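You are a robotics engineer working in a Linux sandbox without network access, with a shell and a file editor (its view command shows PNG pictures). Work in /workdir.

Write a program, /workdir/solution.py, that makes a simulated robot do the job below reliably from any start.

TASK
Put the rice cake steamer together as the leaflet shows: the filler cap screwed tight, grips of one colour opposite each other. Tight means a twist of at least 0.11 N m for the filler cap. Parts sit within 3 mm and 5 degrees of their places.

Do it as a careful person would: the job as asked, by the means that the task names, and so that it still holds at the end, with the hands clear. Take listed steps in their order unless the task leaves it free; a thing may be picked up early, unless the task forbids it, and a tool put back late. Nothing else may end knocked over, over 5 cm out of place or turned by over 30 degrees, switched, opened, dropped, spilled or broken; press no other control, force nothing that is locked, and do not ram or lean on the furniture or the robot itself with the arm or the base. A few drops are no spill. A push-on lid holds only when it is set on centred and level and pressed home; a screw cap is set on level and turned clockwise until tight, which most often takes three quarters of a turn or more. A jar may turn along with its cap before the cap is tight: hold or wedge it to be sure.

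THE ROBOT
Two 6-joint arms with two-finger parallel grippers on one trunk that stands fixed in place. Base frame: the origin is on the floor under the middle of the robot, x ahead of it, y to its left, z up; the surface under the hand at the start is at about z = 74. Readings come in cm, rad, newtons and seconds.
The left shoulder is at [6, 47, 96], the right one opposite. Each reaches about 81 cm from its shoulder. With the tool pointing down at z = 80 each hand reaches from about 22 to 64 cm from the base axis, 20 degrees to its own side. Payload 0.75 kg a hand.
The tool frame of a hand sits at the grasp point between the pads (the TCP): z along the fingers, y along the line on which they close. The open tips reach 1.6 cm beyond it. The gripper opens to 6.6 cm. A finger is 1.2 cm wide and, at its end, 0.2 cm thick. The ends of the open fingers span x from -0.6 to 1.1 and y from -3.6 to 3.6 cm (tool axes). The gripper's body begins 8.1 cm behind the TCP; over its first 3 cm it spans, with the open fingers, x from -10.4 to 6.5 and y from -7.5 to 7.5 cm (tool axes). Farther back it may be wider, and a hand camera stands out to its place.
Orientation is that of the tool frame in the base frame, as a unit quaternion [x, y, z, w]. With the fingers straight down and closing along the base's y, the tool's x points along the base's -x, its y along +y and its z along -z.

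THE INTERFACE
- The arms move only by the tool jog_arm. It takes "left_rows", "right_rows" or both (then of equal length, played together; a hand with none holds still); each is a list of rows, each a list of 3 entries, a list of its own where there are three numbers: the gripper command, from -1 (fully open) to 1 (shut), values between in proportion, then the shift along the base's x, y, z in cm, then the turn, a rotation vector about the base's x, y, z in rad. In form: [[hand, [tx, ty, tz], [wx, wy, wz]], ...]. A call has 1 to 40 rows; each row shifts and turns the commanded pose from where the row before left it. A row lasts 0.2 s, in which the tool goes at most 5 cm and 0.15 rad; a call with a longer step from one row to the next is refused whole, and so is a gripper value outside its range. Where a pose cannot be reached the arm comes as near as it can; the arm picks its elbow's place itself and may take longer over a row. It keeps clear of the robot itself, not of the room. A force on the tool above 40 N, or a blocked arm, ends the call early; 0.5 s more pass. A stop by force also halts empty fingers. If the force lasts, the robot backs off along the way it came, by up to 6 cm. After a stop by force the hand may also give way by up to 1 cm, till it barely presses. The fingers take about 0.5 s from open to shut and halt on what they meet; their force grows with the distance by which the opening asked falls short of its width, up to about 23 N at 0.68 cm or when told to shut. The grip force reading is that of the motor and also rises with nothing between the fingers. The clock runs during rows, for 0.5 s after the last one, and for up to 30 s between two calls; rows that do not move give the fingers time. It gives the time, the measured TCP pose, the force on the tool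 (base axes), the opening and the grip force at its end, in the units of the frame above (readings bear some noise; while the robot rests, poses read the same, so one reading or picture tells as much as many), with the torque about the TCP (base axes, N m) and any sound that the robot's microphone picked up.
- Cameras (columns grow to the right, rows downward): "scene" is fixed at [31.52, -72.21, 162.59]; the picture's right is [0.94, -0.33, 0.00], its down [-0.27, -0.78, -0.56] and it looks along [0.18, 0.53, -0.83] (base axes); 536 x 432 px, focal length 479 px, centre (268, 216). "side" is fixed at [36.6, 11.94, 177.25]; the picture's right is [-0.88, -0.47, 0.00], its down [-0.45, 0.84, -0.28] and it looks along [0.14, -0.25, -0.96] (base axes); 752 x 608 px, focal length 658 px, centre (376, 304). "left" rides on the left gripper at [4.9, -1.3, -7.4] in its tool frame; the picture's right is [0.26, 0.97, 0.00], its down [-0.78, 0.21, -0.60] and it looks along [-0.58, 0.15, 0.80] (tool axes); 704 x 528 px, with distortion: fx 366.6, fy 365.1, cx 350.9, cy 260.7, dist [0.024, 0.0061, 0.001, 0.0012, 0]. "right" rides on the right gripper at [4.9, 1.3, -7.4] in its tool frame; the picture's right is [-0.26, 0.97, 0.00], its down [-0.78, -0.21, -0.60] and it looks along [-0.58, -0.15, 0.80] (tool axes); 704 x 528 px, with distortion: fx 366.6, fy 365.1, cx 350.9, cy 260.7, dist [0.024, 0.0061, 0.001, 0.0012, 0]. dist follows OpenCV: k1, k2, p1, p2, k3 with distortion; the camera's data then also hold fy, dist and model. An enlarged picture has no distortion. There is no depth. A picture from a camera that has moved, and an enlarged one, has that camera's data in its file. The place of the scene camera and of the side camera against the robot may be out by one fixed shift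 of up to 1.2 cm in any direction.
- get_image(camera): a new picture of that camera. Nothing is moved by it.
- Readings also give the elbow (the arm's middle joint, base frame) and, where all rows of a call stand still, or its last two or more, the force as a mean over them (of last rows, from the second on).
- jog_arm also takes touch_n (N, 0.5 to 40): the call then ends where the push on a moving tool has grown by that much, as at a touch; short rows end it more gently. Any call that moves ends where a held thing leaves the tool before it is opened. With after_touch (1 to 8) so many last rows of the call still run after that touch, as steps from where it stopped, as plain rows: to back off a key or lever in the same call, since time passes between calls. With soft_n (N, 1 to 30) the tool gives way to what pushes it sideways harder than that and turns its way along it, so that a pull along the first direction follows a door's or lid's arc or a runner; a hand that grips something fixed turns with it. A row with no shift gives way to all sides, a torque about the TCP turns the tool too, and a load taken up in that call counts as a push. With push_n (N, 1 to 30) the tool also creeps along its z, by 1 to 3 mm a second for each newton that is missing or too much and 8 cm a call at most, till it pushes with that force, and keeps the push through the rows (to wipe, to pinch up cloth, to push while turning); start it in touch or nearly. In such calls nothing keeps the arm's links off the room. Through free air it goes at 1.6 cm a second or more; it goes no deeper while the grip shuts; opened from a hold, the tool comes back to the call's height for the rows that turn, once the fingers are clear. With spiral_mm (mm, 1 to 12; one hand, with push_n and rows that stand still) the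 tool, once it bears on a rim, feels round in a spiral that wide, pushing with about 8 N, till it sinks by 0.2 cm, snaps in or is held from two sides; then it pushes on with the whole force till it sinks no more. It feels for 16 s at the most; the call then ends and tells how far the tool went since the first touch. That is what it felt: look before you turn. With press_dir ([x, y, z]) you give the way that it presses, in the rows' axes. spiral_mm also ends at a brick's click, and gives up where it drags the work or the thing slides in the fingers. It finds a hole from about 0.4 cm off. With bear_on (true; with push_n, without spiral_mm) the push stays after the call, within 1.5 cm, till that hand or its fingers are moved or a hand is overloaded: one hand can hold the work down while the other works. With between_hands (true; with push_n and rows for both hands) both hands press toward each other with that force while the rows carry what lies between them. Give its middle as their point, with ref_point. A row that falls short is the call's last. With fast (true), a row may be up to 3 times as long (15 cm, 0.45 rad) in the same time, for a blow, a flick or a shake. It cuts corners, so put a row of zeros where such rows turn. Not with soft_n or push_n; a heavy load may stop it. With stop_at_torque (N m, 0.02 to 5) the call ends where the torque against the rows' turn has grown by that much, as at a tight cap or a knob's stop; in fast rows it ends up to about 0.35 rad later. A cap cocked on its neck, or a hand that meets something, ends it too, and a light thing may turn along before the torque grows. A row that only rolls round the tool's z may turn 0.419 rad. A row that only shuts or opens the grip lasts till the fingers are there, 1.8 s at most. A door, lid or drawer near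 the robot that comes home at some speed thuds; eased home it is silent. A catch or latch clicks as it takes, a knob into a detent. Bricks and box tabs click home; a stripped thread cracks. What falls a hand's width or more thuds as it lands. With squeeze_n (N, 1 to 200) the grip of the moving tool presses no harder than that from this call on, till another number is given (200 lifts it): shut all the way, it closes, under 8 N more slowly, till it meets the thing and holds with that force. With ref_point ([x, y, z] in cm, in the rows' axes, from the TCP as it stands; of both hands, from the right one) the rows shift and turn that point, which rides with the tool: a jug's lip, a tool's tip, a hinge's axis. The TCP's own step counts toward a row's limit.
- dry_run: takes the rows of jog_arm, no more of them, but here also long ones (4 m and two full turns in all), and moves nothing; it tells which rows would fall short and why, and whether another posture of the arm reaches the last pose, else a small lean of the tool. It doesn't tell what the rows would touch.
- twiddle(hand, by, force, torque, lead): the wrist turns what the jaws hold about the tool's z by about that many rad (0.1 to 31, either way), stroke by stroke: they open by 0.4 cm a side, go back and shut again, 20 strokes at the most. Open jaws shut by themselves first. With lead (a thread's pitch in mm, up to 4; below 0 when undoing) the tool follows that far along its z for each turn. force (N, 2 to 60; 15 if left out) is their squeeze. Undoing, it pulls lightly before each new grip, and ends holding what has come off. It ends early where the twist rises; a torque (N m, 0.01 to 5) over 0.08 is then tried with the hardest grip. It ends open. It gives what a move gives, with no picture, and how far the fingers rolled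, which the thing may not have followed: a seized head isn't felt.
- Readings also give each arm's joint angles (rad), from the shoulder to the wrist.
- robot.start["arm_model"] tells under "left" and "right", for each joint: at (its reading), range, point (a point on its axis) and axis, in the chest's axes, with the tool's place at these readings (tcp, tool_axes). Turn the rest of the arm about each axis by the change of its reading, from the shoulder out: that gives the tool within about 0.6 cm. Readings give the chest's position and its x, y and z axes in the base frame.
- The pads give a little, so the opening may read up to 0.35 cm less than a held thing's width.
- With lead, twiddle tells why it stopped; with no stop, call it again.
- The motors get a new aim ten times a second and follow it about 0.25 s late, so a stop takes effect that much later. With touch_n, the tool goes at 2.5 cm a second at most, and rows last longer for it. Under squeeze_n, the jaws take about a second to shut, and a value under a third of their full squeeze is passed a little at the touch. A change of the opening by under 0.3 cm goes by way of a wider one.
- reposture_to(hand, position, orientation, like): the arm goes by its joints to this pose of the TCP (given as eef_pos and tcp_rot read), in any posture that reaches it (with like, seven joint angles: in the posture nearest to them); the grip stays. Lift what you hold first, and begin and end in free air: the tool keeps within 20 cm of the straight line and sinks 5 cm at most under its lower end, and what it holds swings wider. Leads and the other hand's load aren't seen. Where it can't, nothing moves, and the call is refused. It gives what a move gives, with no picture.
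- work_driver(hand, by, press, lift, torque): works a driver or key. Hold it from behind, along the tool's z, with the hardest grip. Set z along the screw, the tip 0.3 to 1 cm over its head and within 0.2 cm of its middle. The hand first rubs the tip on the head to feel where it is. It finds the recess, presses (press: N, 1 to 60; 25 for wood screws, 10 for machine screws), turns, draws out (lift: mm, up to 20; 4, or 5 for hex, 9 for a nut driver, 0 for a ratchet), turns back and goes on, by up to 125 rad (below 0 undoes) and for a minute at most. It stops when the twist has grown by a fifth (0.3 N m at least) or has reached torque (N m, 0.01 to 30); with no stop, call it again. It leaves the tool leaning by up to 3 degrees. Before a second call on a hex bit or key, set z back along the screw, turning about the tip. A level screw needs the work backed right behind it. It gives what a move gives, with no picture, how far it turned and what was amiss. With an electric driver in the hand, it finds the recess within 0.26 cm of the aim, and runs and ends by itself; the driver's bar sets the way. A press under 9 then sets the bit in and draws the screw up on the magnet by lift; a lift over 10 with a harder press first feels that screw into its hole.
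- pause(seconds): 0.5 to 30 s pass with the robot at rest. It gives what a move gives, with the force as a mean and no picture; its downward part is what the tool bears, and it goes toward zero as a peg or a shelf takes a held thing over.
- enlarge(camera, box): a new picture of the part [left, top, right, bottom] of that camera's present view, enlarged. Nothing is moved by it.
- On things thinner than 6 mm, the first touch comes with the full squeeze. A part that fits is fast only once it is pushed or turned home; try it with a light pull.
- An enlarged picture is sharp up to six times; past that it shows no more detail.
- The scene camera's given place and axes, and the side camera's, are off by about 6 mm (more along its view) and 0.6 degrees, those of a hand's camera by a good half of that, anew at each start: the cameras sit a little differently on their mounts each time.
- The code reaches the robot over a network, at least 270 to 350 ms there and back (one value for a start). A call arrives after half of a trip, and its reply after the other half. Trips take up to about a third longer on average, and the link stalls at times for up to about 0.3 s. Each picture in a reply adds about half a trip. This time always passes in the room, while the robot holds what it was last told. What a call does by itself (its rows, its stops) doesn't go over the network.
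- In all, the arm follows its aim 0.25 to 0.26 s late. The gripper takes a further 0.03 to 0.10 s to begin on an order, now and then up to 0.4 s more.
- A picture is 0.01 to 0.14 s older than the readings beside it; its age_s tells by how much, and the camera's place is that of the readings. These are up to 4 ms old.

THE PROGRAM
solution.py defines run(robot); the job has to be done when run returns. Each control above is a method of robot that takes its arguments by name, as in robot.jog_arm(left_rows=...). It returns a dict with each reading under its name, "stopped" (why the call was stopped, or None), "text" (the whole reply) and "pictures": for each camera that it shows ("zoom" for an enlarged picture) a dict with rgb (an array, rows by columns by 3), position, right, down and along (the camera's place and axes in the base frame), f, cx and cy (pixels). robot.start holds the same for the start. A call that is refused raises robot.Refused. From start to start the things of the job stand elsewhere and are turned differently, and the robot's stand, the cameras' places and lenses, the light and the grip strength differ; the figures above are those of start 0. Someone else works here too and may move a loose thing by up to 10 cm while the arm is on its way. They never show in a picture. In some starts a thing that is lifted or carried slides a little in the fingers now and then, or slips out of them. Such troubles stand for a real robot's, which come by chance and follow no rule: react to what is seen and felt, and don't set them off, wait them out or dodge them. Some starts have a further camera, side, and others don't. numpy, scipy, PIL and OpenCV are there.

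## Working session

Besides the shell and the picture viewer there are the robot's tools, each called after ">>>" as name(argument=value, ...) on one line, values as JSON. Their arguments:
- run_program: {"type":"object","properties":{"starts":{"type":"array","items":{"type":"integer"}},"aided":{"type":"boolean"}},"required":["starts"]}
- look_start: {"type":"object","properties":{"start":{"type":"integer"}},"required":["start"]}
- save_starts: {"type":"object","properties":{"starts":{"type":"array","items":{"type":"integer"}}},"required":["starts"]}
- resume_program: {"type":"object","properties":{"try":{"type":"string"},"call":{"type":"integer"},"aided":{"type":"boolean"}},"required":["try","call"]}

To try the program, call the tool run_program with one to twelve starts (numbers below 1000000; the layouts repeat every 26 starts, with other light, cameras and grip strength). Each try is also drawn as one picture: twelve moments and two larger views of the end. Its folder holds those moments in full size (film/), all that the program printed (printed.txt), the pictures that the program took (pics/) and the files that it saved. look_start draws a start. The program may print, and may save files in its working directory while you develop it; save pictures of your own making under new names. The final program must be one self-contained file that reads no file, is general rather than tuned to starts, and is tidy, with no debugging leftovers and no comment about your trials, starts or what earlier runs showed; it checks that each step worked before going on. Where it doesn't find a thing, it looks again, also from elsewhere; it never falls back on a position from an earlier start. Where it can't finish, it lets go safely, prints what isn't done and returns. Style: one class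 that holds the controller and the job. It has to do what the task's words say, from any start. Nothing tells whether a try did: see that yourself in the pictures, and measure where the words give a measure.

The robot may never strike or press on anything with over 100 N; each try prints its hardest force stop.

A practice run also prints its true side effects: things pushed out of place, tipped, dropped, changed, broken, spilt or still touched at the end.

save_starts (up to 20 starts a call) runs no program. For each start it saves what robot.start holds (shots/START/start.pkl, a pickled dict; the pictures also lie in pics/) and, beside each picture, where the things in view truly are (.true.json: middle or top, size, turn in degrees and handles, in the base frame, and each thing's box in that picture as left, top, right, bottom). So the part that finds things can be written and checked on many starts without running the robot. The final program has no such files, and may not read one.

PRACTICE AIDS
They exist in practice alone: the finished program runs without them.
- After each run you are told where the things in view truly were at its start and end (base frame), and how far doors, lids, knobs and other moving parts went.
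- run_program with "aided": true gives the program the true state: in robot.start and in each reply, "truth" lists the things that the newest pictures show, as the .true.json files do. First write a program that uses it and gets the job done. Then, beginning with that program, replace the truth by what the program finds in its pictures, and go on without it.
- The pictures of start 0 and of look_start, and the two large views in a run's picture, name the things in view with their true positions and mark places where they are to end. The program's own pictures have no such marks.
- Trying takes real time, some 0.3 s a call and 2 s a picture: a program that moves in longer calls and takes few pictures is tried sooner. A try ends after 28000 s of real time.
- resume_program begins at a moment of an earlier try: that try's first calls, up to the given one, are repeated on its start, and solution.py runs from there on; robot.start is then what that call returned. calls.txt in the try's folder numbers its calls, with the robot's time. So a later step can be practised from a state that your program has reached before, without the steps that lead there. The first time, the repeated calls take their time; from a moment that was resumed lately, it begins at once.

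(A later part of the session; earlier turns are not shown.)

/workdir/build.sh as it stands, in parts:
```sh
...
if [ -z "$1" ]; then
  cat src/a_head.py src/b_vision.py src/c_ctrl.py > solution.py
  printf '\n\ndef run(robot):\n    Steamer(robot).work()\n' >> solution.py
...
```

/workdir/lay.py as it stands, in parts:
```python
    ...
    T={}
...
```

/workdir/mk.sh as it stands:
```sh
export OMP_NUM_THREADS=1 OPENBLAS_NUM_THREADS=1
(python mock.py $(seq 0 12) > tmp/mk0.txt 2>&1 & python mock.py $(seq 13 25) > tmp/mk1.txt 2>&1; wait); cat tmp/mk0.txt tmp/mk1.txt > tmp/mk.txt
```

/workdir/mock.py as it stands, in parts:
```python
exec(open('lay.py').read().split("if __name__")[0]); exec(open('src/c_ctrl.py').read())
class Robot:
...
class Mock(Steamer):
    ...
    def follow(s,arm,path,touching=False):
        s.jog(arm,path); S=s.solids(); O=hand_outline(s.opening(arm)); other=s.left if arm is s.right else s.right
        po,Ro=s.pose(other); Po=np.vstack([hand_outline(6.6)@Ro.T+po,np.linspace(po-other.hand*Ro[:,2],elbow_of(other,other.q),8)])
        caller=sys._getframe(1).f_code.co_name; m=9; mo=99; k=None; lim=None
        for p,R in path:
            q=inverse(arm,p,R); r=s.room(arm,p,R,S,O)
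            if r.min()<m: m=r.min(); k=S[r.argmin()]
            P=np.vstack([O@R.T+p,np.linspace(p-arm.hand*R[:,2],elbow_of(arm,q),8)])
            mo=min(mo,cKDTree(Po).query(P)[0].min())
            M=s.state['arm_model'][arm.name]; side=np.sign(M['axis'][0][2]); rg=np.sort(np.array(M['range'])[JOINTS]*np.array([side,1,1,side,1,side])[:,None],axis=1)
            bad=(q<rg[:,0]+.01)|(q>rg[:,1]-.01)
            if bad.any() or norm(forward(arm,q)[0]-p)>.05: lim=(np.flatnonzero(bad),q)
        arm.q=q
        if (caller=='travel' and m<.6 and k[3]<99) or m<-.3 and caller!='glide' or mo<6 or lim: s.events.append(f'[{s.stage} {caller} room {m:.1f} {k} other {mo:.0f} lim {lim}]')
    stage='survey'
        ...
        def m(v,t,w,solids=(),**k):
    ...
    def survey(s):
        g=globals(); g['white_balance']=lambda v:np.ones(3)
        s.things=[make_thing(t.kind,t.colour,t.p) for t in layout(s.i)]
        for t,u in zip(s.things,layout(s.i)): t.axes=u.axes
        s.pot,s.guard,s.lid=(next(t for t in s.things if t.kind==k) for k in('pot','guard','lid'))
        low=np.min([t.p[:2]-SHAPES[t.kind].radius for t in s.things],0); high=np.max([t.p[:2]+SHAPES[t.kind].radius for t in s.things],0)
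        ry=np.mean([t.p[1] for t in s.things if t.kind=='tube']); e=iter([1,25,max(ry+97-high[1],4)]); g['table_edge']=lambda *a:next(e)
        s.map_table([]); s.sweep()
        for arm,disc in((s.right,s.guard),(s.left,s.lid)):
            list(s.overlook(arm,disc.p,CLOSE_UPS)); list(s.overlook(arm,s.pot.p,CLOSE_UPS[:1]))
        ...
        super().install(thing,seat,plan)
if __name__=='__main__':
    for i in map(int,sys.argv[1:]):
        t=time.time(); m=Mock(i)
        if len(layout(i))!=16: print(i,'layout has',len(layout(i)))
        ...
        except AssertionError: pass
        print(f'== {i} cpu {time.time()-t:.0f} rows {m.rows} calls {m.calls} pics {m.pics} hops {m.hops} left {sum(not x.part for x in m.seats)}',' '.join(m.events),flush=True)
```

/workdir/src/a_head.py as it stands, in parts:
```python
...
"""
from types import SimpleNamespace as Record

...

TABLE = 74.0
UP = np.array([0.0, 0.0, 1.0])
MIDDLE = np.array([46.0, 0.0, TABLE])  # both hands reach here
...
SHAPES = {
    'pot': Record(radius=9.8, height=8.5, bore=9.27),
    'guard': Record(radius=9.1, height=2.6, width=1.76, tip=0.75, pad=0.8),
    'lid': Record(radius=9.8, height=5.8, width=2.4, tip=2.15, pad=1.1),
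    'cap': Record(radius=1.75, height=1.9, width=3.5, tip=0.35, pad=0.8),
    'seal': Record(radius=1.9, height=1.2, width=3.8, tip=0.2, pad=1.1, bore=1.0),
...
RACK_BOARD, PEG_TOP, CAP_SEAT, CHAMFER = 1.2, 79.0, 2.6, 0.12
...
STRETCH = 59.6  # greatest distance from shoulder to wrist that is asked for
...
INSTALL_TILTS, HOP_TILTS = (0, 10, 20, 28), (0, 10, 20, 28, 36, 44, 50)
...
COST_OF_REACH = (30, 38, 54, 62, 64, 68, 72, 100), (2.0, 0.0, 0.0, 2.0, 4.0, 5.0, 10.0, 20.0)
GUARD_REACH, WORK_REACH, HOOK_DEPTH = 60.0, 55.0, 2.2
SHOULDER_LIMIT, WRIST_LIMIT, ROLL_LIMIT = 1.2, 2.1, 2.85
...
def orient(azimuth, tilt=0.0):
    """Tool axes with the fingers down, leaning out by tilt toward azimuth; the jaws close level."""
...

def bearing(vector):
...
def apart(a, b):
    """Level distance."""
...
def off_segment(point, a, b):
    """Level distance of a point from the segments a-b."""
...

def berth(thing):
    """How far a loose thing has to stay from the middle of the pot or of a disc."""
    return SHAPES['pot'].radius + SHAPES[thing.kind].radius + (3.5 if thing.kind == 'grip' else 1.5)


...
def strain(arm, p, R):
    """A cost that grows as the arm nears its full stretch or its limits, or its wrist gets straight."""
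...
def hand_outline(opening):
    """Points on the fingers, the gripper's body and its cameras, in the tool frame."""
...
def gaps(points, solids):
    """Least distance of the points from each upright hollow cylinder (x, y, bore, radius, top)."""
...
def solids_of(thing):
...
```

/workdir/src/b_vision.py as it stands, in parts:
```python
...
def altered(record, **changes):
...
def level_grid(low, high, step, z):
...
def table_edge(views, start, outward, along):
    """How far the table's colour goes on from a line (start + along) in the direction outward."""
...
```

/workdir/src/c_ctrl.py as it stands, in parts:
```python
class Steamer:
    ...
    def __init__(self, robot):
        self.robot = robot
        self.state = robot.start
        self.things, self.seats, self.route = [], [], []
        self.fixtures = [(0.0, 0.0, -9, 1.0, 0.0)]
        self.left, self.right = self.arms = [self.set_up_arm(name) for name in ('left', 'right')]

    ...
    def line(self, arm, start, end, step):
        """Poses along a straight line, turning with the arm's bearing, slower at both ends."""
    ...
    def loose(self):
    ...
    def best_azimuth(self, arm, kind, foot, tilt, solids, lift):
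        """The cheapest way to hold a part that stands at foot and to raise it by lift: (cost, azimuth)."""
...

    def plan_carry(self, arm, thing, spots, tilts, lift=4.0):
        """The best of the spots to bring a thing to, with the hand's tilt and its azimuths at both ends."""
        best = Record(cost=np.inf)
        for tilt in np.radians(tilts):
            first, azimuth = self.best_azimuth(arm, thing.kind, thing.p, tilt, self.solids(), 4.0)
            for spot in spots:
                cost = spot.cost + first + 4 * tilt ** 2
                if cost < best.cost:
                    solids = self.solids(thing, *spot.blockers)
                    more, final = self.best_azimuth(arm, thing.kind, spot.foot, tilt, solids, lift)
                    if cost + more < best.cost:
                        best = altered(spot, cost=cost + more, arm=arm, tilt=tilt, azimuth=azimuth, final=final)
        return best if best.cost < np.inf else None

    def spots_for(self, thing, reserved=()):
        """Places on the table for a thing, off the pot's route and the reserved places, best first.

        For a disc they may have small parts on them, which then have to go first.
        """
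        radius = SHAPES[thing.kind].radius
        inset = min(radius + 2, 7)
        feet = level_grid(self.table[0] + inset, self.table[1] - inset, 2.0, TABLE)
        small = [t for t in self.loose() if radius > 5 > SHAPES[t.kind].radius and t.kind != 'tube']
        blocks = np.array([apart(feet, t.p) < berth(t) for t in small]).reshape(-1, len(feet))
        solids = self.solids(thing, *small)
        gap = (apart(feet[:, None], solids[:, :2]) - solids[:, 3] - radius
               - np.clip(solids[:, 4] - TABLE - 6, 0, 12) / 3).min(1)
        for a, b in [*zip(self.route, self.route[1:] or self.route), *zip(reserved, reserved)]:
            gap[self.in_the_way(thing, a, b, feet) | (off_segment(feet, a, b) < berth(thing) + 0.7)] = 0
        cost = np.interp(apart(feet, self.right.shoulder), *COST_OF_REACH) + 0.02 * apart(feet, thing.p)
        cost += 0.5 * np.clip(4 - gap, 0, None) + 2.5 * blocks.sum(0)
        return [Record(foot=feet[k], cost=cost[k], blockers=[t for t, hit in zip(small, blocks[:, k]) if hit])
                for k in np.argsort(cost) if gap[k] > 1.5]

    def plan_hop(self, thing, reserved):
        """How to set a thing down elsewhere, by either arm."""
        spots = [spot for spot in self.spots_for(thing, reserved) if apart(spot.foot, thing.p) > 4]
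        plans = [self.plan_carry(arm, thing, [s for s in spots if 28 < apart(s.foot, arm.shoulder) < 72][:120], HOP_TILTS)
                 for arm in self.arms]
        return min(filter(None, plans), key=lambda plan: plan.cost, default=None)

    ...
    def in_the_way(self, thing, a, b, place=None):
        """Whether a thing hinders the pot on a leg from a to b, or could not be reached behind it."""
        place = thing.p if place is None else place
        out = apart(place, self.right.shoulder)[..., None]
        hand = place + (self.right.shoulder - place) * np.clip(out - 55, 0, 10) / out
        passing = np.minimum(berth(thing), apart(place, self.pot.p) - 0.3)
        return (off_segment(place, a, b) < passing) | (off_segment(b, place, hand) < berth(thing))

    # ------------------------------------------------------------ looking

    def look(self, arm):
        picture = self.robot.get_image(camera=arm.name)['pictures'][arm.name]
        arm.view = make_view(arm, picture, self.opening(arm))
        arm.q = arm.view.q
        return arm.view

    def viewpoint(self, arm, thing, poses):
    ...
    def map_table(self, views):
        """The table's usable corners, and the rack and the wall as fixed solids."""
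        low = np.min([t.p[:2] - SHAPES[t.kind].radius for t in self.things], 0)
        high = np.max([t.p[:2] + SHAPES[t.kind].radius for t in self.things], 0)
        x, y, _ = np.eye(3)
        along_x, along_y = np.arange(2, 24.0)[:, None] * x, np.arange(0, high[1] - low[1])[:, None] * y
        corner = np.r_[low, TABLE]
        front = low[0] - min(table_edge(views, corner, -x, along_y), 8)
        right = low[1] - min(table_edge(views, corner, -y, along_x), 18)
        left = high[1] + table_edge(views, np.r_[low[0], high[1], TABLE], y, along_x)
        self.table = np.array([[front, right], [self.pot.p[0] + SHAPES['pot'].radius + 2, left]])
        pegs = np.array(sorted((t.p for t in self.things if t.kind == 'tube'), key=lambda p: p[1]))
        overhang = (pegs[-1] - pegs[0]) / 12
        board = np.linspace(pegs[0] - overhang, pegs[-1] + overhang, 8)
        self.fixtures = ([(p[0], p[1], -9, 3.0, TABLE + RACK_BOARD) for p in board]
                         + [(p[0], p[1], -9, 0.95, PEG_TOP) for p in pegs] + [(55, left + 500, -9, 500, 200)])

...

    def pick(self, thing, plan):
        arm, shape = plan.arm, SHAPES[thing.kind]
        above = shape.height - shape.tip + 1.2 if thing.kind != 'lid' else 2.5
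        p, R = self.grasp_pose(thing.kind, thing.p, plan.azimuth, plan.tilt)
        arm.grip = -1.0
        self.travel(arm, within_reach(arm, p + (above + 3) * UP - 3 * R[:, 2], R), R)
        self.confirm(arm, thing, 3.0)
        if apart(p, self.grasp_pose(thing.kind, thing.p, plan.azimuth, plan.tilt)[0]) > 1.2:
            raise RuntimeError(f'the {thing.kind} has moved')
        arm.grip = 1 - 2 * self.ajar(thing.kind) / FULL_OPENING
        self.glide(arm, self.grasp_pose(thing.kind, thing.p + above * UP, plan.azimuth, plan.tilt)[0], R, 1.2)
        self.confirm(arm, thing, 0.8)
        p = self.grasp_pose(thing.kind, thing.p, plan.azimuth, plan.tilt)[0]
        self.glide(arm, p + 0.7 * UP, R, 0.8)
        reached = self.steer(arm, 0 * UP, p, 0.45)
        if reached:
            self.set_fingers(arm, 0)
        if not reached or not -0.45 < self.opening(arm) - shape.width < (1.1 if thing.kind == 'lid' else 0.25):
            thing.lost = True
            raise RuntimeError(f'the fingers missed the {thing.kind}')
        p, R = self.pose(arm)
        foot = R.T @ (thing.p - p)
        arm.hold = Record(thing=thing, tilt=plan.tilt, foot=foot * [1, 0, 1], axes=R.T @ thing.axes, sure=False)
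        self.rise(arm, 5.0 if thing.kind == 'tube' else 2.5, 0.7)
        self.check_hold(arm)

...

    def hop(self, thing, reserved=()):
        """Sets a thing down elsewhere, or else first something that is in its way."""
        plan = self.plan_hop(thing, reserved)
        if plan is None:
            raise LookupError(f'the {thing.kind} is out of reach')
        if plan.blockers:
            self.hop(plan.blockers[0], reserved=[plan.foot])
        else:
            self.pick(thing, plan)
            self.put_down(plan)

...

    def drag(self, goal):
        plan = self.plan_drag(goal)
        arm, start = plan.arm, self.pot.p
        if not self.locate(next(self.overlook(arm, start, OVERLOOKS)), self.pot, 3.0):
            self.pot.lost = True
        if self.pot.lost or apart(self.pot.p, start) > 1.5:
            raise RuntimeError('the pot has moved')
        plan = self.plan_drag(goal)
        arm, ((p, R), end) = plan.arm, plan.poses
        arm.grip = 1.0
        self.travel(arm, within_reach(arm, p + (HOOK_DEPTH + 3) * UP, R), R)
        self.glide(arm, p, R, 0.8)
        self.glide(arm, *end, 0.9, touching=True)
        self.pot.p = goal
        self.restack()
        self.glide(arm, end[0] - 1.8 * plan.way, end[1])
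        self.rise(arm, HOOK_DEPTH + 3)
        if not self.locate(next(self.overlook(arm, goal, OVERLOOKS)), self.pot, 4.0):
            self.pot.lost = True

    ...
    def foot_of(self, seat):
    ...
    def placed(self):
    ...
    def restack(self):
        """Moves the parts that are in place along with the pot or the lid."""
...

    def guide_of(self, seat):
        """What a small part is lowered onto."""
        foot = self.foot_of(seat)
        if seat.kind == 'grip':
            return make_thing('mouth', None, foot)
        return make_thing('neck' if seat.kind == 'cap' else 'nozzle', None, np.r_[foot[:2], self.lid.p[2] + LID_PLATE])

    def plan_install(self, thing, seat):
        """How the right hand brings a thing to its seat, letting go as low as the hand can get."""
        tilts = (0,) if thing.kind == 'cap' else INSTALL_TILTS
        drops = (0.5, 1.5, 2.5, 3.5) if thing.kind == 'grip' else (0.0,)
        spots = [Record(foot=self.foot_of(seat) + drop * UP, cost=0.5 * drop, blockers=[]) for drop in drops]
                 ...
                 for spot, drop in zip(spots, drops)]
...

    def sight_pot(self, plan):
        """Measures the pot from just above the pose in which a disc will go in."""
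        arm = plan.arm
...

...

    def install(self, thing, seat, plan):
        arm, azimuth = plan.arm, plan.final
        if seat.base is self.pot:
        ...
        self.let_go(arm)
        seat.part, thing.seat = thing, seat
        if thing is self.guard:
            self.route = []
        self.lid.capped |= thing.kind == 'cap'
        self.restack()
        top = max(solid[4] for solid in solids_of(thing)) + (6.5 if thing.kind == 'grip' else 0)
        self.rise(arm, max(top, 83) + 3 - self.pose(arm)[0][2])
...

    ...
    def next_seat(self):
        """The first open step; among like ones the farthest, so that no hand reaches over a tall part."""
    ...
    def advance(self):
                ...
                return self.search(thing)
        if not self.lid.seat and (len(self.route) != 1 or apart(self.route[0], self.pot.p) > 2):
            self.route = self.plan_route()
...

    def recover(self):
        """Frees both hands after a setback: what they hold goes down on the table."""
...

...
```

```bash
cd /workdir && python - <<'EOF'
s=open('src/c_ctrl.py').read()
s=s.replace("self.things, self.seats, self.route = [], [], []","self.things, self.seats, self.routes = [], [], None")
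a=s.index("    def plan_carry("); b=s.index("    # ------------------------------------------------------------ looking")
s=s[:a]+'''    def plan_carry(self, arm, thing, spots, tilts, lift=4.0):
        """The best of the spots to bring a thing to, with the hand's tilt and its azimuths at both ends."""
        best, around = Record(cost=np.inf), self.solids()
        for tilt in np.radians(tilts):
            if spots and spots[0].cost + 4 * tilt ** 2 < best.cost:
                first, azimuth = self.best_azimuth(arm, thing.kind, thing.p, tilt, around, 4.0)
                reach = STRETCH + arm.hand * np.sin(tilt)
                for spot in [spot for spot in spots if reach - 36 < apart(spot.foot, arm.shoulder) < reach][:40]:
                    effort = first + 4 * tilt ** 2
                    if spot.cost + effort < best.cost:
                        solids = self.solids(thing, *spot.blockers)
                        more, final = self.best_azimuth(arm, thing.kind, spot.foot, tilt, solids, lift)
                        if spot.cost + effort + more < best.cost:
                            best = altered(spot, cost=spot.cost + effort + more, effort=effort + more + 3,
                                           thing=thing, arm=arm, tilt=tilt, azimuth=azimuth, final=final)
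        return best if best.cost < np.inf else None

    def spots_for(self, thing, reserved=()):
        """Places on the table for a thing, off the pot's routes and the reserved places, best first.

        For a disc they may have small parts on them, which then have to go first.
        """
        radius = SHAPES[thing.kind].radius
        inset = min(radius + 2, 7)
        feet = level_grid(self.table[0] + inset, self.table[1] - inset, 2.0, TABLE)
        small = [t for t in self.loose() if radius > 5 > SHAPES[t.kind].radius and t.kind != 'tube']
        blocks = np.array([apart(feet, t.p) < berth(t) for t in small]).reshape(-1, len(feet))
        solids = self.solids(thing, *small)
        gap = (apart(feet[:, None], solids[:, :2]) - solids[:, 3] - radius
               - np.clip(solids[:, 4] - TABLE - 6, 0, 12) / 4).min(1)
        early, late = self.routes or ([], [])
        stops = [self.pot.p, *early, *([] if thing is self.guard else late)]
        for a, b in [*zip(stops, stops[1:]), *zip(reserved, reserved)]:
            gap = np.minimum(gap, off_segment(feet, a, b) - berth(thing) + 0.8)
        if len(stops) > 1:
            gap[self.shaded(thing, feet, stops[-1])] = 0
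        cost = np.interp(apart(feet, self.right.shoulder), *COST_OF_REACH) + 0.02 * apart(feet, thing.p)
        cost += 0.4 * np.clip(4 - gap, 0, None) + 2.5 * blocks.sum(0)
        if radius < 5 and not self.lid.seat:
            cost += 0.15 * np.clip(18 - apart(feet, MIDDLE), 0, None)
        return [Record(foot=feet[k], cost=cost[k], seat=None, blockers=[t for t, b in zip(small, blocks[:, k]) if b])
                for k in np.argsort(cost) if gap[k] > 1.5]

    def shaded(self, thing, place, pot):
        """Whether the pot would stand on a small part's place, or where the hand leans in to reach it."""
        out = apart(place, self.right.shoulder)[..., None]
        lean = np.clip(out - 55, 0, 10) * (SHAPES[thing.kind].radius < 5)
        return off_segment(pot, place, place + (self.right.shoulder - place) * lean / out) < berth(thing)

    def in_the_way(self, thing, a, b):
        """Whether a thing hinders the pot on the legs from a to b."""
        passing = np.minimum(berth(thing), apart(thing.p, a) - 0.3)
        return (off_segment(thing.p, a, b) < passing) | (apart(thing.p, b) < berth(thing))

    def plan_hop(self, thing, limit=np.inf, reserved=()):
        """How to set a thing down within limit of the right shoulder, or else first something that is in its way."""
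        spots = [spot for spot in self.spots_for(thing, reserved)
                 if apart(spot.foot, thing.p) > 4 and apart(spot.foot, self.right.shoulder) < limit]
        plan = cheapest(self.plan_carry(arm, thing, spots, HOP_TILTS) for arm in self.arms)
        return self.plan_hop(plan.blockers[0], reserved=[plan.foot]) if plan and plan.blockers else plan

    def plan_install(self, thing, seat):
        """How the right hand brings a thing to its seat, letting go as low as the hand can get."""
        tilts = (0,) if thing.kind == 'cap' else INSTALL_TILTS
        for drop in (0.5, 2.0, 3.5) if thing.kind == 'grip' else (0.0,):
            spot = Record(foot=self.foot_of(seat) + drop * UP, cost=0.0, seat=seat, blockers=[])
            plan = self.plan_carry(self.right, thing, [spot], tilts, seat.entry + 1.6 - drop)
            if plan:
                return plan
        return None

    def plan_drag(self, goal):
        """The arm and the tool poses that draw the pot to goal, shut fingers hooked inside its wall."""
        shape, start, outline = SHAPES['pot'], self.pot.p, hand_outline(0.0)
        way, solids = (goal - start) / apart(goal, start), self.solids(self.pot, *self.placed())
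        plans = []
        for arm in self.arms:
            for tilt in np.radians(HOP_TILTS):
                poses, cost = [], 2 + tilt ** 2
                for middle, slack in ((start, 1.2), (goal, 0.0)):
                    R = orient(bearing(middle + 7 * way - arm.shoulder), tilt)
                    finger = np.linspace(outline[:12], outline[36:48], 20).reshape(-1, 3) @ R.T
                    lift = shape.height - HOOK_DEPTH - finger[:, 2].min()
                    lead = (finger[finger[:, 2] + lift < shape.height] @ way).max()
                    poses.append((middle + (shape.bore - lead - slack) * way + lift * UP, R))
                    rim = np.array([(*middle[:2], shape.bore, shape.radius, TABLE + shape.height)])
                    cost += strain(arm, *poses[-1]) + 10 * max(0.7 - gaps(outline[60:] @ R.T + poses[-1][0], rim)[0], 0)
                if cost < np.inf:
                    room = min(self.room(arm, *pose, solids, outline).min() for pose in self.line(arm, *poses, 3.0))
                    cost += 10 * max(1.0 - room, 0)
                    plans.append(Record(thing=self.pot, foot=goal, seat=None, cost=cost, effort=cost, arm=arm,
                                        poses=poses, way=way))
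        return cheapest(plans)

    def routes_from(self, start, reach, things, count):
        """Some different routes, as lists of stops, that bring the pot within reach of the right shoulder."""
        radius = SHAPES['pot'].radius
        pegs = np.array([solid for solid in self.fixtures if solid[4] == PEG_TOP])
        nodes = level_grid(self.table[0] + radius - 2, self.table[1] - radius + 1, 2.0, TABLE)
        nodes = np.vstack([start, nodes[nodes[:, 1] < start[1] + 4]])
        a, b = nodes[:, None], nodes[None]
        hook = 6.5 * (b - a) / (apart(a, b)[..., None] + 1e-6)
        out = np.min([np.maximum(*(apart(end + hook, arm.shoulder) for end in (a, b))) for arm in self.arms], 0)
        cost = 2 + 0.03 * apart(a, b) + np.where(out < 69.5, 0.15 * np.clip(out - 63, 0, None), np.inf)
        for peg in pegs:
            cost[off_segment(peg[:2], a[..., :2], b[..., :2]) < min(radius + 4.2, apart(start, peg) - 0.1)] = np.inf
        for thing in things:
            cost += self.in_the_way(thing, a, b) * (3.0 if thing.kind in ('lid', 'guard') else 2.0)
        total, previous = dijkstra(np.where(np.isfinite(cost), cost, 0), indices=0, return_predecessors=True)
        total += np.interp(apart(nodes, self.right.shoulder) - reach, (-20, -10, -5, -2, 0, 0.1), (8, 0, 0, 1, 3, 99))
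        if reach == WORK_REACH:
            total += 0.5 * np.clip(15 - apart(nodes[:, None], pegs).min(1), 0, None)
            total += 0.4 * np.clip(28 - apart(nodes, MIDDLE), 0, None)
        while count and total.min() < 99:
            route = [int(total.argmin())]
            total[apart(nodes, nodes[route[0]]) < 7], count = np.inf, count - 1
            while route[-1]:
                route.append(previous[route[-1]])
            yield list(nodes[route[-2::-1]])

    def choose_routes(self):
        """Picks the pot's way to where the guard can go in, and on to where the work is done."""
        things = [thing for thing in self.loose() if thing.kind != 'tube']
        others, least = [thing for thing in things if thing is not self.guard], np.inf
        self.routes = [], []
        if not self.lid.seat:
            for early in [[]] if self.guard.seat else self.routes_from(self.pot.p, GUARD_REACH, things, 6):
                for late in self.routes_from([self.pot.p, *early][-1], WORK_REACH, others, 3):
                    effort = self.rehearse((early, late), least)
                    if effort < least:
                        least, self.routes = effort, (early, late)

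    def rehearse(self, routes, bound):
        """The effort for the rest of the job by these routes, worked out on a copy of the map."""
        twin, effort = copy(self), 0.0
        twin.things, twin.seats, twin.pot, twin.guard, twin.lid, twin.routes = deepcopy(
            (self.things, self.seats, self.pot, self.guard, self.lid, routes))
        while twin.next_seat():
            move = twin.next_move()
            waiting = len(twin.seats) - len(twin.placed())
            if move is None or effort + 4 * waiting > min(bound, 250):
                return 250 + waiting
            effort += move.effort
            twin.book(move)
        return effort

    def next_move(self):
        """The next pull at the pot, hop of a part or step of the leaflet; None if there is no way on."""
        early, late = self.routes
        route = early or (late if self.guard.seat else [])
        if route:
            for thing in sorted(self.loose(), key=lambda t: (SHAPES[t.kind].radius > 5, t.p[0])):
                if thing.kind != 'tube' and (self.in_the_way(thing, self.pot.p, route[0])
                                             or len(early + late) == 1 and self.shaded(thing, thing.p, route[0])):
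                    return self.plan_hop(thing)
            return self.plan_drag(route[0])
        seat = self.next_seat()
        things = [t for t in self.loose() if t.kind == seat.kind and t.colour == seat.colour]
        things.sort(key=lambda t: (apart(t.p, self.foot_of(seat)) > 2,
                                   apart(t.p, self.pot.p if t.kind == 'tube' else self.right.shoulder)))
        moves = chain((self.plan_install(thing, seat) for thing in things),
                      (self.plan_hop(thing, max(apart(thing.p, self.right.shoulder) - 4, 58)) for thing in things))
        return next(filter(None, moves), None)

    def book(self, move):
        """Enters a move into the map."""
        move.thing.p = move.foot
        if move.thing is self.pot:
            next(filter(None, self.routes)).pop(0)
        if move.seat:
            move.seat.part, move.thing.seat = move.thing, move.seat
            self.lid.capped |= move.thing.kind == 'cap'
        self.restack()

'''+s[b:]
a=s.index("    def hop("); b=s.index("    def drag(")
s=s[:a]+s[b:]
a=s.index("    def plan_install(",s.index("    def guide_of(")); b=s.index("    def sight_pot(")
s=s[:a]+s[b:]
a=s.index("        if not self.lid.seat and (len(self.route)"); b=s.index("    def recover(")
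s=s[:a]+'''        move = self.routes and self.next_move()
        if not move:
            self.choose_routes()
            move = self.next_move()
        if not move:
            raise LookupError(f'the {self.next_seat().kind} cannot be brought to its place')
        if move.thing is self.pot:
            self.drag(move)
        elif move.seat:
            self.install(move)
        else:
            self.pick(move)
            self.put_down(move)

'''+s[b:]
s=s.replace('''    def pick(self, thing, plan):
        arm, shape = plan.arm, SHAPES[thing.kind]''','''    def pick(self, plan):
        arm, thing, shape = plan.arm, plan.thing, SHAPES[plan.thing.kind]''')
s=s.replace('''    def install(self, thing, seat, plan):
        arm, azimuth = plan.arm, plan.final''','''    def install(self, plan):
        arm, thing, seat, azimuth = plan.arm, plan.thing, plan.seat, plan.final''').replace("self.pick(thing, plan)","self.pick(plan)")
s=s.replace('''        seat.part, thing.seat = thing, seat
        if thing is self.guard:
            self.route = []
        self.lid.capped |= thing.kind == 'cap'
        self.restack()
''','''        self.book(plan)
''')
s=s.replace('''    def drag(self, goal):
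        plan = self.plan_drag(goal)
        arm, start = plan.arm, self.pot.p''','''    def drag(self, plan):
        arm, start, goal = plan.arm, self.pot.p, plan.foot''').replace("        plan = self.plan_drag(goal)\n        arm, ((p","        plan = self.plan_drag(goal) or plan\n        arm, ((p").replace('''        self.pot.p = goal
        self.restack()
''','''        self.book(plan)
''')
open('src/c_ctrl.py','w').write(s)
s=open('src/a_head.py').read()
s=s.replace("from types import","from copy import copy, deepcopy\nfrom itertools import chain\nfrom types import").replace("GUARD_REACH, WORK_REACH, HOOK_DEPTH = 60.0, 55.0, 2.2","GUARD_REACH, WORK_REACH, HOOK_DEPTH = 63.0, 57.5, 2.2")
s=s.replace("def berth(thing):",'''def cheapest(plans):
    return min(filter(None, plans), key=lambda plan: plan.cost, default=None)


def berth(thing):''')
open('src/a_head.py','w').write(s)
s=open('mock.py').read()
a=s.index("    def pick("); b=s.index("if __name__=='__main__':\n    for i in map")
s=s[:a]+'''    def pick(s,plan):
        assert s.hops<22
        s.want=plan.thing; s.stage=('in ' if plan.seat else 'hop ')+plan.thing.kind; super().pick(plan)
    def let_go(s,arm): s.want=None; super().let_go(arm)
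    def screw(s,arm): s.rows+=60
    def put_down(s,plan):
        t=plan.arm.hold.thing; p=t.p.copy(); super().put_down(plan); s.hops+=1
        s.events.append('%s:%s(%d,%d)>(%d,%d)t%d'%(plan.arm.name[0],t.kind,*p[:2],*t.p[:2],round(np.degrees(plan.tilt))))
    hops=0
    def drag(s,pl):
        s.stage='drag'; s.events.append('%s:POT(%d,%d)>(%d,%d)c%.0f'%(pl.arm.name[0],*s.pot.p[:2],*pl.foot[:2],pl.cost)); super().drag(pl)
    def install(s,plan):
        thing=plan.thing
        if plan.cost>6 or plan.tilt>.4: s.events.append(f'IN:{thing.kind}/c{plan.cost:.0f}t{np.degrees(plan.tilt):.0f}')
        super().install(plan)
    def rehearse(s,routes,bound):
        t=time.time(); e=super().rehearse(routes,bound); s.tried.append(round(e))
        if s.verbose: print([np.array(r)[:,:2].round().tolist() if r else [] for r in routes],round(e,1),round(time.time()-t,1))
        return e
    tried=[]
'''+s[b:]
s=s.replace("m=Mock(i)","m=Mock(i,len(sys.argv)==2); m.tried=[]").replace("max(ry+97-high[1],4)","max(ry+97-high[1],53-high[1],4)").replace("hops {m.hops}","hops {m.hops} best {min(m.tried)} of {len(m.tried)}")
open('mock.py','w').write(s)
EOF
export OMP_NUM_THREADS=1; (python mock.py 8 > tmp/a.txt 2>&1 & python mock.py 21 > tmp/b.txt 2>&1; wait); cat tmp/a.txt tmp/b.txt | cut -c1-900
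```

```text
Cannot go on: the guard cannot be brought to its place
Traceback (most recent call last):
  File "/workdir/mock.py", line 89, in <module>
    print(f'== {i} cpu {time.time()-t:.0f} rows {m.rows} calls {m.calls} pics {m.pics} hops {m.hops} best {min(m.tried)} of {len(m.tried)} left {sum(not x.part for x in m.seats)}',' '.join(m.events),flush=True)
                                                                                                           ~~~^^^^^^^^^
ValueError: min() iterable argument is empty
Traceback (most recent call last):
  File "/workdir/mock.py", line 89, in <module>
    print(f'== {i} cpu {time.time()-t:.0f} rows {m.rows} calls {m.calls} pics {m.pics} hops {m.hops} best {min(m.tried)} of {len(m.tried)} left {sum(not x.part for x in m.seats)}',' '.join(m.events),flush=True)
                                                                                                           ~~~^^^^^^^^^
ValueError: min() iterable argument is empty
```

```bash
cd /workdir && python - <<'EOF'
s=open('src/c_ctrl.py').read()
a=s.index("    def plan_drag("); b=s.index("    def routes_from(")
s=s[:a]+'''    def plan_drag(self, goal):
        """The arm and the tool poses that slide the pot to goal with shut fingers.

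        They pull inside its leading wall, or for a short way push outside the trailing one.
        """
        shape, start, outline = SHAPES['pot'], self.pot.p, hand_outline(0.0)
        way, solids = (goal - start) / apart(goal, start), self.solids(self.pot, *self.placed())
        walls = (shape.bore, -shape.radius) if apart(goal, start) < LONGEST_PUSH + 2 else (shape.bore,)
        plans = []
        for arm, wall, tilt in product(self.arms, walls, np.radians(HOP_TILTS)):
            poses, cost = [], 2 + tilt ** 2 + (wall < 0)
            for middle, slack in ((start, 1.2), (goal, 0.0)):
                R = orient(bearing(middle + wall * way - arm.shoulder), tilt)
                finger = np.linspace(outline[:12], outline[36:48], 20).reshape(-1, 3) @ R.T
                lift = shape.height - HOOK_DEPTH - finger[:, 2].min()
                lead = (finger[finger[:, 2] + lift < shape.height] @ way).max()
                poses.append((middle + (wall - lead - slack) * way + lift * UP, R))
                over_rim = gaps(outline[60:] @ R.T + poses[-1][0], np.array(solids_of(altered(self.pot, p=middle))))
                cost += strain(arm, *poses[-1]) + 10 * max(0.7 - over_rim[0], 0)
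            if cost < np.inf:
                room = min(self.room(arm, *pose, solids, outline).min() for pose in self.line(arm, *poses, 3.0))
                cost += 10 * max(1.0 - room, 0)
                plans.append(Record(thing=self.pot, foot=goal, seat=None, cost=cost, effort=cost, arm=arm,
                                    poses=poses, way=way))
        return cheapest(plans)

'''+s[b:]
s=s.replace('''        hook = 6.5 * (b - a) / (apart(a, b)[..., None] + 1e-6)
        out = np.min([np.maximum(*(apart(end + hook, arm.shoulder) for end in (a, b))) for arm in self.arms], 0)
        cost = 2 + 0.03 * apart(a, b) + np.where(out < 69.5, 0.15 * np.clip(out - 63, 0, None), np.inf)
''','''        way = (b - a) / (apart(a, b)[..., None] + 1e-6)
        pull, push = (np.min([np.maximum(*(apart(end + wall * way, arm.shoulder) for end in (a, b)))
                              for arm in self.arms], 0) for wall in (6.5, -12.0))
        out = np.where(apart(a, b) < LONGEST_PUSH, np.minimum(pull, np.maximum(push, 66)), pull)
        cost = 2 + 0.03 * apart(a, b) + np.where(out < 69.5, 0.3 * np.clip(out - 63, 0, None), np.inf)
''')
s=s.replace("min(radius + 4.2,","min(radius + 4,")
open('src/c_ctrl.py','w').write(s)
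s=open('src/a_head.py').read()
s=s.replace("import chain","import chain, product").replace("GUARD_REACH, WORK_REACH, HOOK_DEPTH = 63.0, 57.5, 2.2","GUARD_REACH, WORK_REACH, HOOK_DEPTH, LONGEST_PUSH = 63.0, 57.5, 2.2, 15.0")
open('src/a_head.py','w').write(s)
s=open('mock.py').read()
s=s.replace("{min(m.tried)}","{min(m.tried,default=0)}")
open('mock.py','w').write(s)
EOF
export OMP_NUM_THREADS=1; (python mock.py 8 > tmp/a.txt 2>&1 & python mock.py 21 > tmp/b.txt 2>&1; wait); cat tmp/a.txt tmp/b.txt | cut -c1-900
```

```text
[[[59.0, 11.0], [63.0, -3.0], [63.0, -35.0]], [[57.0, -35.0]]] 265 0.2
[[[59.0, 11.0], [63.0, -3.0], [63.0, -27.0]], [[59.0, -35.0]]] 265 0.2
[[[63.0, -3.0], [63.0, -35.0]], [[57.0, -35.0]]] 265 0.0
[[[63.0, -3.0], [63.0, -27.0]], [[59.0, -35.0]]] 265 0.1
Cannot go on: the guard cannot be brought to its place
== 8 cpu 3 rows 550 calls 59 pics 41 hops 1 best 265 of 4 left 15 l:grip(51,18)>(38,-10)t28 l:POT(67,13)>(58,11)c2
== 21 cpu 7 rows 1365 calls 324 pics 144 hops 22 best 0 of 0 left 15 r:guard(68,-20)>(59,-44)t36 r:guard(59,-44)>(61,-40)t0 r:guard(61,-40)>(59,-44)t0 r:guard(59,-44)>(61,-40)t0 r:guard(61,-40)>(59,-44)t0 r:guard(59,-44)>(61,-40)t0 r:guard(61,-40)>(59,-44)t0 r:guard(59,-44)>(61,-40)t0 r:guard(61,-40)>(59,-44)t0 r:guard(59,-44)>(61,-40)t0 r:guard(61,-40)>(59,-44)t0 r:guard(59,-44)>(61,-40)t0 r:guard(61,-40)>(59,-44)t0 r:guard(59,-44)>(61,-40)t0 r:guard(61,-40)>(59,-44)t0 r:guard(59,-44)>(61,-40)t0 r:guard(61,-40)>(59,-44)t0 r:guard(59,-44)>(61,-40)t0 r:guard(61,-40)>(59,-44)t0 r:guard(59,-44)>(61,-40)t0 r:guard(61,-40)>(59,-44)t0 r:guard(59,-44)>(61,-40)t0
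```

```bash
cd /workdir && python - <<'EOF'
s=open('src/c_ctrl.py').read()
s=s.replace('''        right = low[1] - min(table_edge(views, corner, -y, along_x), 18)
        left = high[1] + table_edge(views, np.r_[low[0], high[1], TABLE], y, along_x)
        self.table = np.array([[front, right], [self.pot.p[0] + SHAPES['pot'].radius + 2, left]])
''','''        left = high[1] + table_edge(views, np.r_[low[0], high[1], TABLE], y, along_x)
        right = max(low[1] - min(table_edge(views, corner, -y, along_x), 25), min(left - TABLE_WIDTH, low[1]))
        self.table = np.array([[front, right], [max(self.pot.p[0] + SHAPES['pot'].radius + 2, LEAFLET_EDGE), left]])
''')
s=s.replace("apart(nodes, nodes[route[0]]) < 7]","apart(nodes, nodes[route[0]]) < 5]").replace("GUARD_REACH, things, 6)","GUARD_REACH, things, 8)")
s=s.replace('''    def spots_for(self, thing, reserved=()):
        """Places on the table for a thing, off the pot's routes and the reserved places, best first.
''','''    def spots_for(self, thing, stops=(), reserved=()):
        """Places on the table for a thing, off the pot's way through the stops and the reserved places, best first.
''').replace('''        early, late = self.routes or ([], [])
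        stops = [self.pot.p, *early, *([] if thing is self.guard else late)]
        for a, b in [*zip(stops, stops[1:]), *zip(reserved, reserved)]:''','''        for a, b in [*zip([self.pot.p, *stops], stops), *zip(reserved, reserved)]:''').replace("if len(stops) > 1:","if stops:")
a=s.index("    def plan_hop("); b=s.index("    def plan_install(")
s=s[:a]+'''    def plan_hop(self, thing, limit=np.inf, reserved=()):
        """How to set a thing down within limit of the right shoulder, or else first something that is in its way.

        If it cannot get off the pot's way at once, it first comes nearer.
        """
        early, late = self.routes
        nearer = min(limit, max(apart(thing.p, self.right.shoulder) - 4, 0))
        for stops, within in ((early + late * (thing is not self.guard), limit), (early, limit), ([], nearer)):
            spots = [spot for spot in self.spots_for(thing, stops, reserved)
                     if apart(spot.foot, thing.p) > 4 and apart(spot.foot, self.right.shoulder) < within]
            plan = cheapest(self.plan_carry(arm, thing, spots, HOP_TILTS) for arm in self.arms)
            if plan:
                return self.plan_hop(plan.blockers[0], reserved=[plan.foot]) if plan.blockers else plan
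        return None

'''+s[b:]
open('src/c_ctrl.py','w').write(s)
s=open('src/a_head.py').read()
s=s.replace("TABLE = 74.0\n","TABLE, TABLE_WIDTH, LEAFLET_EDGE = 74.0, 130.0, 74.5\n")
open('src/a_head.py','w').write(s)
s=open('mock.py').read()
s=s.replace("e=iter([1,25,max(ry+97-high[1],53-high[1],4)])","e=iter([1,max(ry+96-high[1],50-high[1],4),25])").replace("m<-.3 and caller!='glide'","m<-.3 and caller!='glide' and k[3]<99")
open('mock.py','w').write(s)
EOF
time bash mk.sh; sed 's/ rows [0-9]* calls [0-9]* pics [0-9]*//; s/l:\(grip\|seal\)([0-9]*,[0-9]*)>([0-9]*,-\?[0-9]*)t[012]\?0/l/g' tmp/mk.txt | cut -c1-480
```

```text
Still running in the background as job /tmp/bash_jobs.1000/055013d0ce78 (pid 4124).
```

```bash
cd /workdir && grep -c . tmp/mk.txt; sed 's/ rows [0-9]* calls [0-9]* pics [0-9]*//; s/l:\(grip\|seal\)([0-9]*,[0-9]*)>([0-9]*,-\?[0-9]*)t[012]\?0/l/g; s/\[survey[^]]*\][^]]*\][^]]*\][^]]*\]//g; s/r:\(grip\|seal\|cap\)([0-9]*,-\?[0-9]*)>([0-9]*,-\?[0-9]*)t[012]\?0/r/g' tmp/mk.txt | cut -c1-330
```

```text
27
== 0 cpu 45 hops 5 best 125 of 24 left 0  r:guard(75,-48)>(53,-73)t36 r:POT(65,-18)>(61,-46)c2 r l:lid(67,6)>(57,-5)t50 IN:lid/c3t28 IN:seal/c7t28 IN:tube/c3t28 IN:grip/c8t28 l l
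== 1 cpu 55 hops 6 best 118 of 24 left 0  r:POT(59,-20)>(59,-46)c2 r l:lid(65,7)>(56,-7)t50 l l l l
== 2 cpu 101 hops 7 best 114 of 24 left 0 r r:POT(59,-7)>(57,-25)c2 IN:guard/c4t28 r:POT(57,-25)>(55,-31)c2 r r l:lid(58,16)>(37,2)t10 l l l:grip(52,47)>(35,-3)t28
== 3 cpu 82 hops 6 best 111 of 24 left 0 r r:POT(58,-1)>(51,-11)c2 r:POT(51,-11)>(55,-39)c2 r l:lid(65,39)>(44,-8)t28 IN:seal/c5t28 l IN:grip/c7t28 l l
== 4 cpu 117 hops 10 best 135 of 24 left 0 l:POT(63,7)>(56,-3)c4 r r:guard(69,-19)>(58,-50)t36 r:POT(56,-3)>(56,-25)c2 r:POT(56,-25)>(56,-35)c2 r l:lid(65,46)>(46,3)t10 IN:lid/c3t28 l l l l l:grip(68,27)>(41,-7)t28 l
== 5 cpu 85 hops 7 best 112 of 24 left 0 r r:POT(57,-8)>(48,-15)c2 r r l:lid(60,16)>(37,5)t20 IN:grip/c8t20 l l l
== 6 cpu 67 hops 6 best 110 of 24 left 0 r:POT(57,-1)>(55,-9)c2 r:POT(55,-9)>(55,-39)c2 l:lid(61,23)>(54,0)t28 IN:lid/c3t28 l l l l l
== 7 cpu 69 hops 9 best 130 of 24 left 0 r:POT(56,-17)>(54,-30)c2 r r r l:lid(70,24)>(44,-8)t36 r l l l l:grip(63,1)>(46,-12)t50
== 8 cpu 91 hops 11 best 159 of 24 left 0 l l:POT(67,13)>(58,11)c2 r:guard(69,-10)>(58,-39)t50 l:POT(58,11)>(60,-2)c3 l:seal(37,21)>(38,-12)t28 r r:cap(45,5)>(38,-32)t28 r:guard(58,-39)>(41,10)t28 r:POT(60,-2)>(64,-28)c3 r:POT(64,-28)>(50,-40)c2 IN:guard/c6t28 l:lid(70,47)>(41,10)t20 IN:lid/c4t28 [in cap travel room 0.4 [ 45.03 
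== 9 cpu 61 hops 9 best 121 of 24 left 0 r:guard(60,-31)>(44,-63)t0 r:POT(60,-3)>(59,-44)c2 r:POT(59,-44)>(53,-54)c2 r r l:lid(61,27)>(38,-1)t10 IN:seal/c6t28 l l l l l
== 10 cpu 53 hops 5 best 107 of 24 left 0 r:POT(56,-14)>(56,-45)c2 r l:lid(56,8)>(50,-4)t28 IN:grip/c8t10 l l l
== 11 cpu 59 hops 6 best 132 of 21 left 0 r r:POT(63,-8)>(59,-13)c2 r:POT(59,-13)>(65,-37)c2 r:POT(65,-37)>(63,-59)c2 r:POT(63,-59)>(53,-67)c2 l:lid(67,18)>(58,-2)t44 IN:lid/c5t28 l IN:grip/c8t20 l l l
Cannot go on: the seal cannot be brought to its place
== 12 cpu 62 hops 6 best 129 of 24 left 9  r r:POT(63,-13)>(47,-18)c2 r:grip(47,4)>(59,-46)t28 r:grip(38,13)>(59,-54)t36 l:lid(65,12)>(42,2)t28 r:cap(72,-32)>(57,-62)t28 IN:seal/c9t0 l
== 13 cpu 72 hops 10 best 135 of 24 left 0 r:seal(62,-9)>(40,-37)t28 l:POT(61,5)>(60,-5)c4 r:guard(66,-25)>(43,-54)t20 r:POT(60,-5)>(64,-43)c2 r:POT(64,-43)>(52,-49)c2 r l:lid(64,30)>(53,-4)t36 r l l l l l
== 14 cpu 92 hops 8 best 130 of 24 left 0  r:POT(64,-23)>(60,-26)c2 r:guard(76,-51)>(53,-73)t36 r:POT(60,-26)>(60,-46)c2 r r l:lid(62,5)>(43,-6)t36 IN:seal/c7t20 l l IN:grip/c9t20 l l
== 15 cpu 83 hops 6 best 113 of 24 left 0 r r:POT(59,3)>(59,-20)c4 r:POT(59,-20)>(53,-28)c2 l:lid(67,34)>(51,1)t20 IN:lid/c3t28 l IN:grip/c7t20 l l l
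== 16 cpu 106 hops 11 best 164 of 24 left 0 l l:POT(65,17)>(59,13)c2 r:guard(65,-6)>(56,-43)t44 l:POT(59,13)>(59,0)c3 r r:POT(59,0)>(59,-20)c3 r:POT(59,-20)>(57,-40)c2 l:lid(69,44)>(58,0)t36 r:lid(58,0)>(60,-17)t36 l IN:seal/c7t10 l IN:seal/c7t10 l IN:seal/c6t10 l IN:grip/c4t28 l l
== 17 cpu 88 hops 7 best 124 of 24 left 0 l:POT(62,5)>(58,7)c2 l:POT(58,7)>(54,-6)c4 r:POT(54,-6)>(54,-38)c2 l:lid(63,40)>(53,-7)t44 l:cap(41,22)>(36,0)t0 IN:seal/c6t28 l l l l l:grip(70,23)>(44,-8)t36
== 18 cpu 104 hops 10 best 140 of 24 left 0 l:POT(59,19)>(58,15)c2 l:POT(58,15)>(56,1)c3 r:guard(68,-15)>(41,-38)t36 r:POT(56,1)>(64,-32)c3 r:POT(64,-32)>(52,-38)c2 l:lid(55,41)>(57,-2)t44 IN:lid/c4t28 l l l l l:grip(70,38)>(34,-11)t28 [in grip guide seen 0.67] l l l
== 19 cpu 61 hops 7 best 121 of 24 left 0 r:POT(65,-14)>(60,-21)c2 r:POT(60,-21)>(58,-55)c2 r r r l:lid(66,11)>(50,-4)t36 IN:seal/c6t28 l IN:grip/c8t20 l l
== 20 cpu 52 hops 8 best 119 of 24 left 0  r r:POT(62,-14)>(62,-28)c2 r r:POT(62,-28)>(52,-40)c2 r r l:lid(70,16)>(41,-9)t44 IN:seal/c6t28 l l l
== 21 cpu 85 hops 10 best 136 of 24 left 0 r:guard(68,-20)>(43,-50)t36 l:POT(59,5)>(64,-3)c4 r:POT(64,-3)>(64,-41)c3 r:POT(64,-41)>(52,-49)c2 r r l:lid(65,40)>(43,1)t10 l l l:grip(75,22)>(40,-15)t50 l l l
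== 22 cpu 56 hops 7 best 123 of 24 left 0 r:guard(66,-37)>(42,-72)t10 r:POT(64,-15)>(59,-59)c2 r:POT(59,-59)>(51,-67)c2 r r l:lid(66,7)>(52,-8)t50 IN:seal/c5t28 l l l
== 23 cpu 55 hops 8 best 133 of 18 left 0 r:seal(49,6)>(45,-22)t36 r r:guard(70,-45)>(48,-1)t20 r:POT(68,-18)>(63,-58)c2 r:POT(63,-58)>(61,-62)c2 r:POT(61,-62)>(51,-68)c2 l:lid(67,14)>(48,-1)t36 l [in grip check_seat seen lid 0.32] l l l:grip(77,35)>(45,-12)t44
== 24 cpu 61 hops 7 best 115 of 24 left 0 r:POT(56,-2)>(51,-7)c2 r:POT(51,-7)>(57,-31)c2 l:lid(62,39)>(48,-2)t20 l l l l l l
== 25 cpu 62 hops 7 best 110 of 24 left 0 r r:POT(60,-15)>(54,-25)c2 r l:lid(61,16)>(49,1)t20 IN:lid/c3t28 l l l l
```

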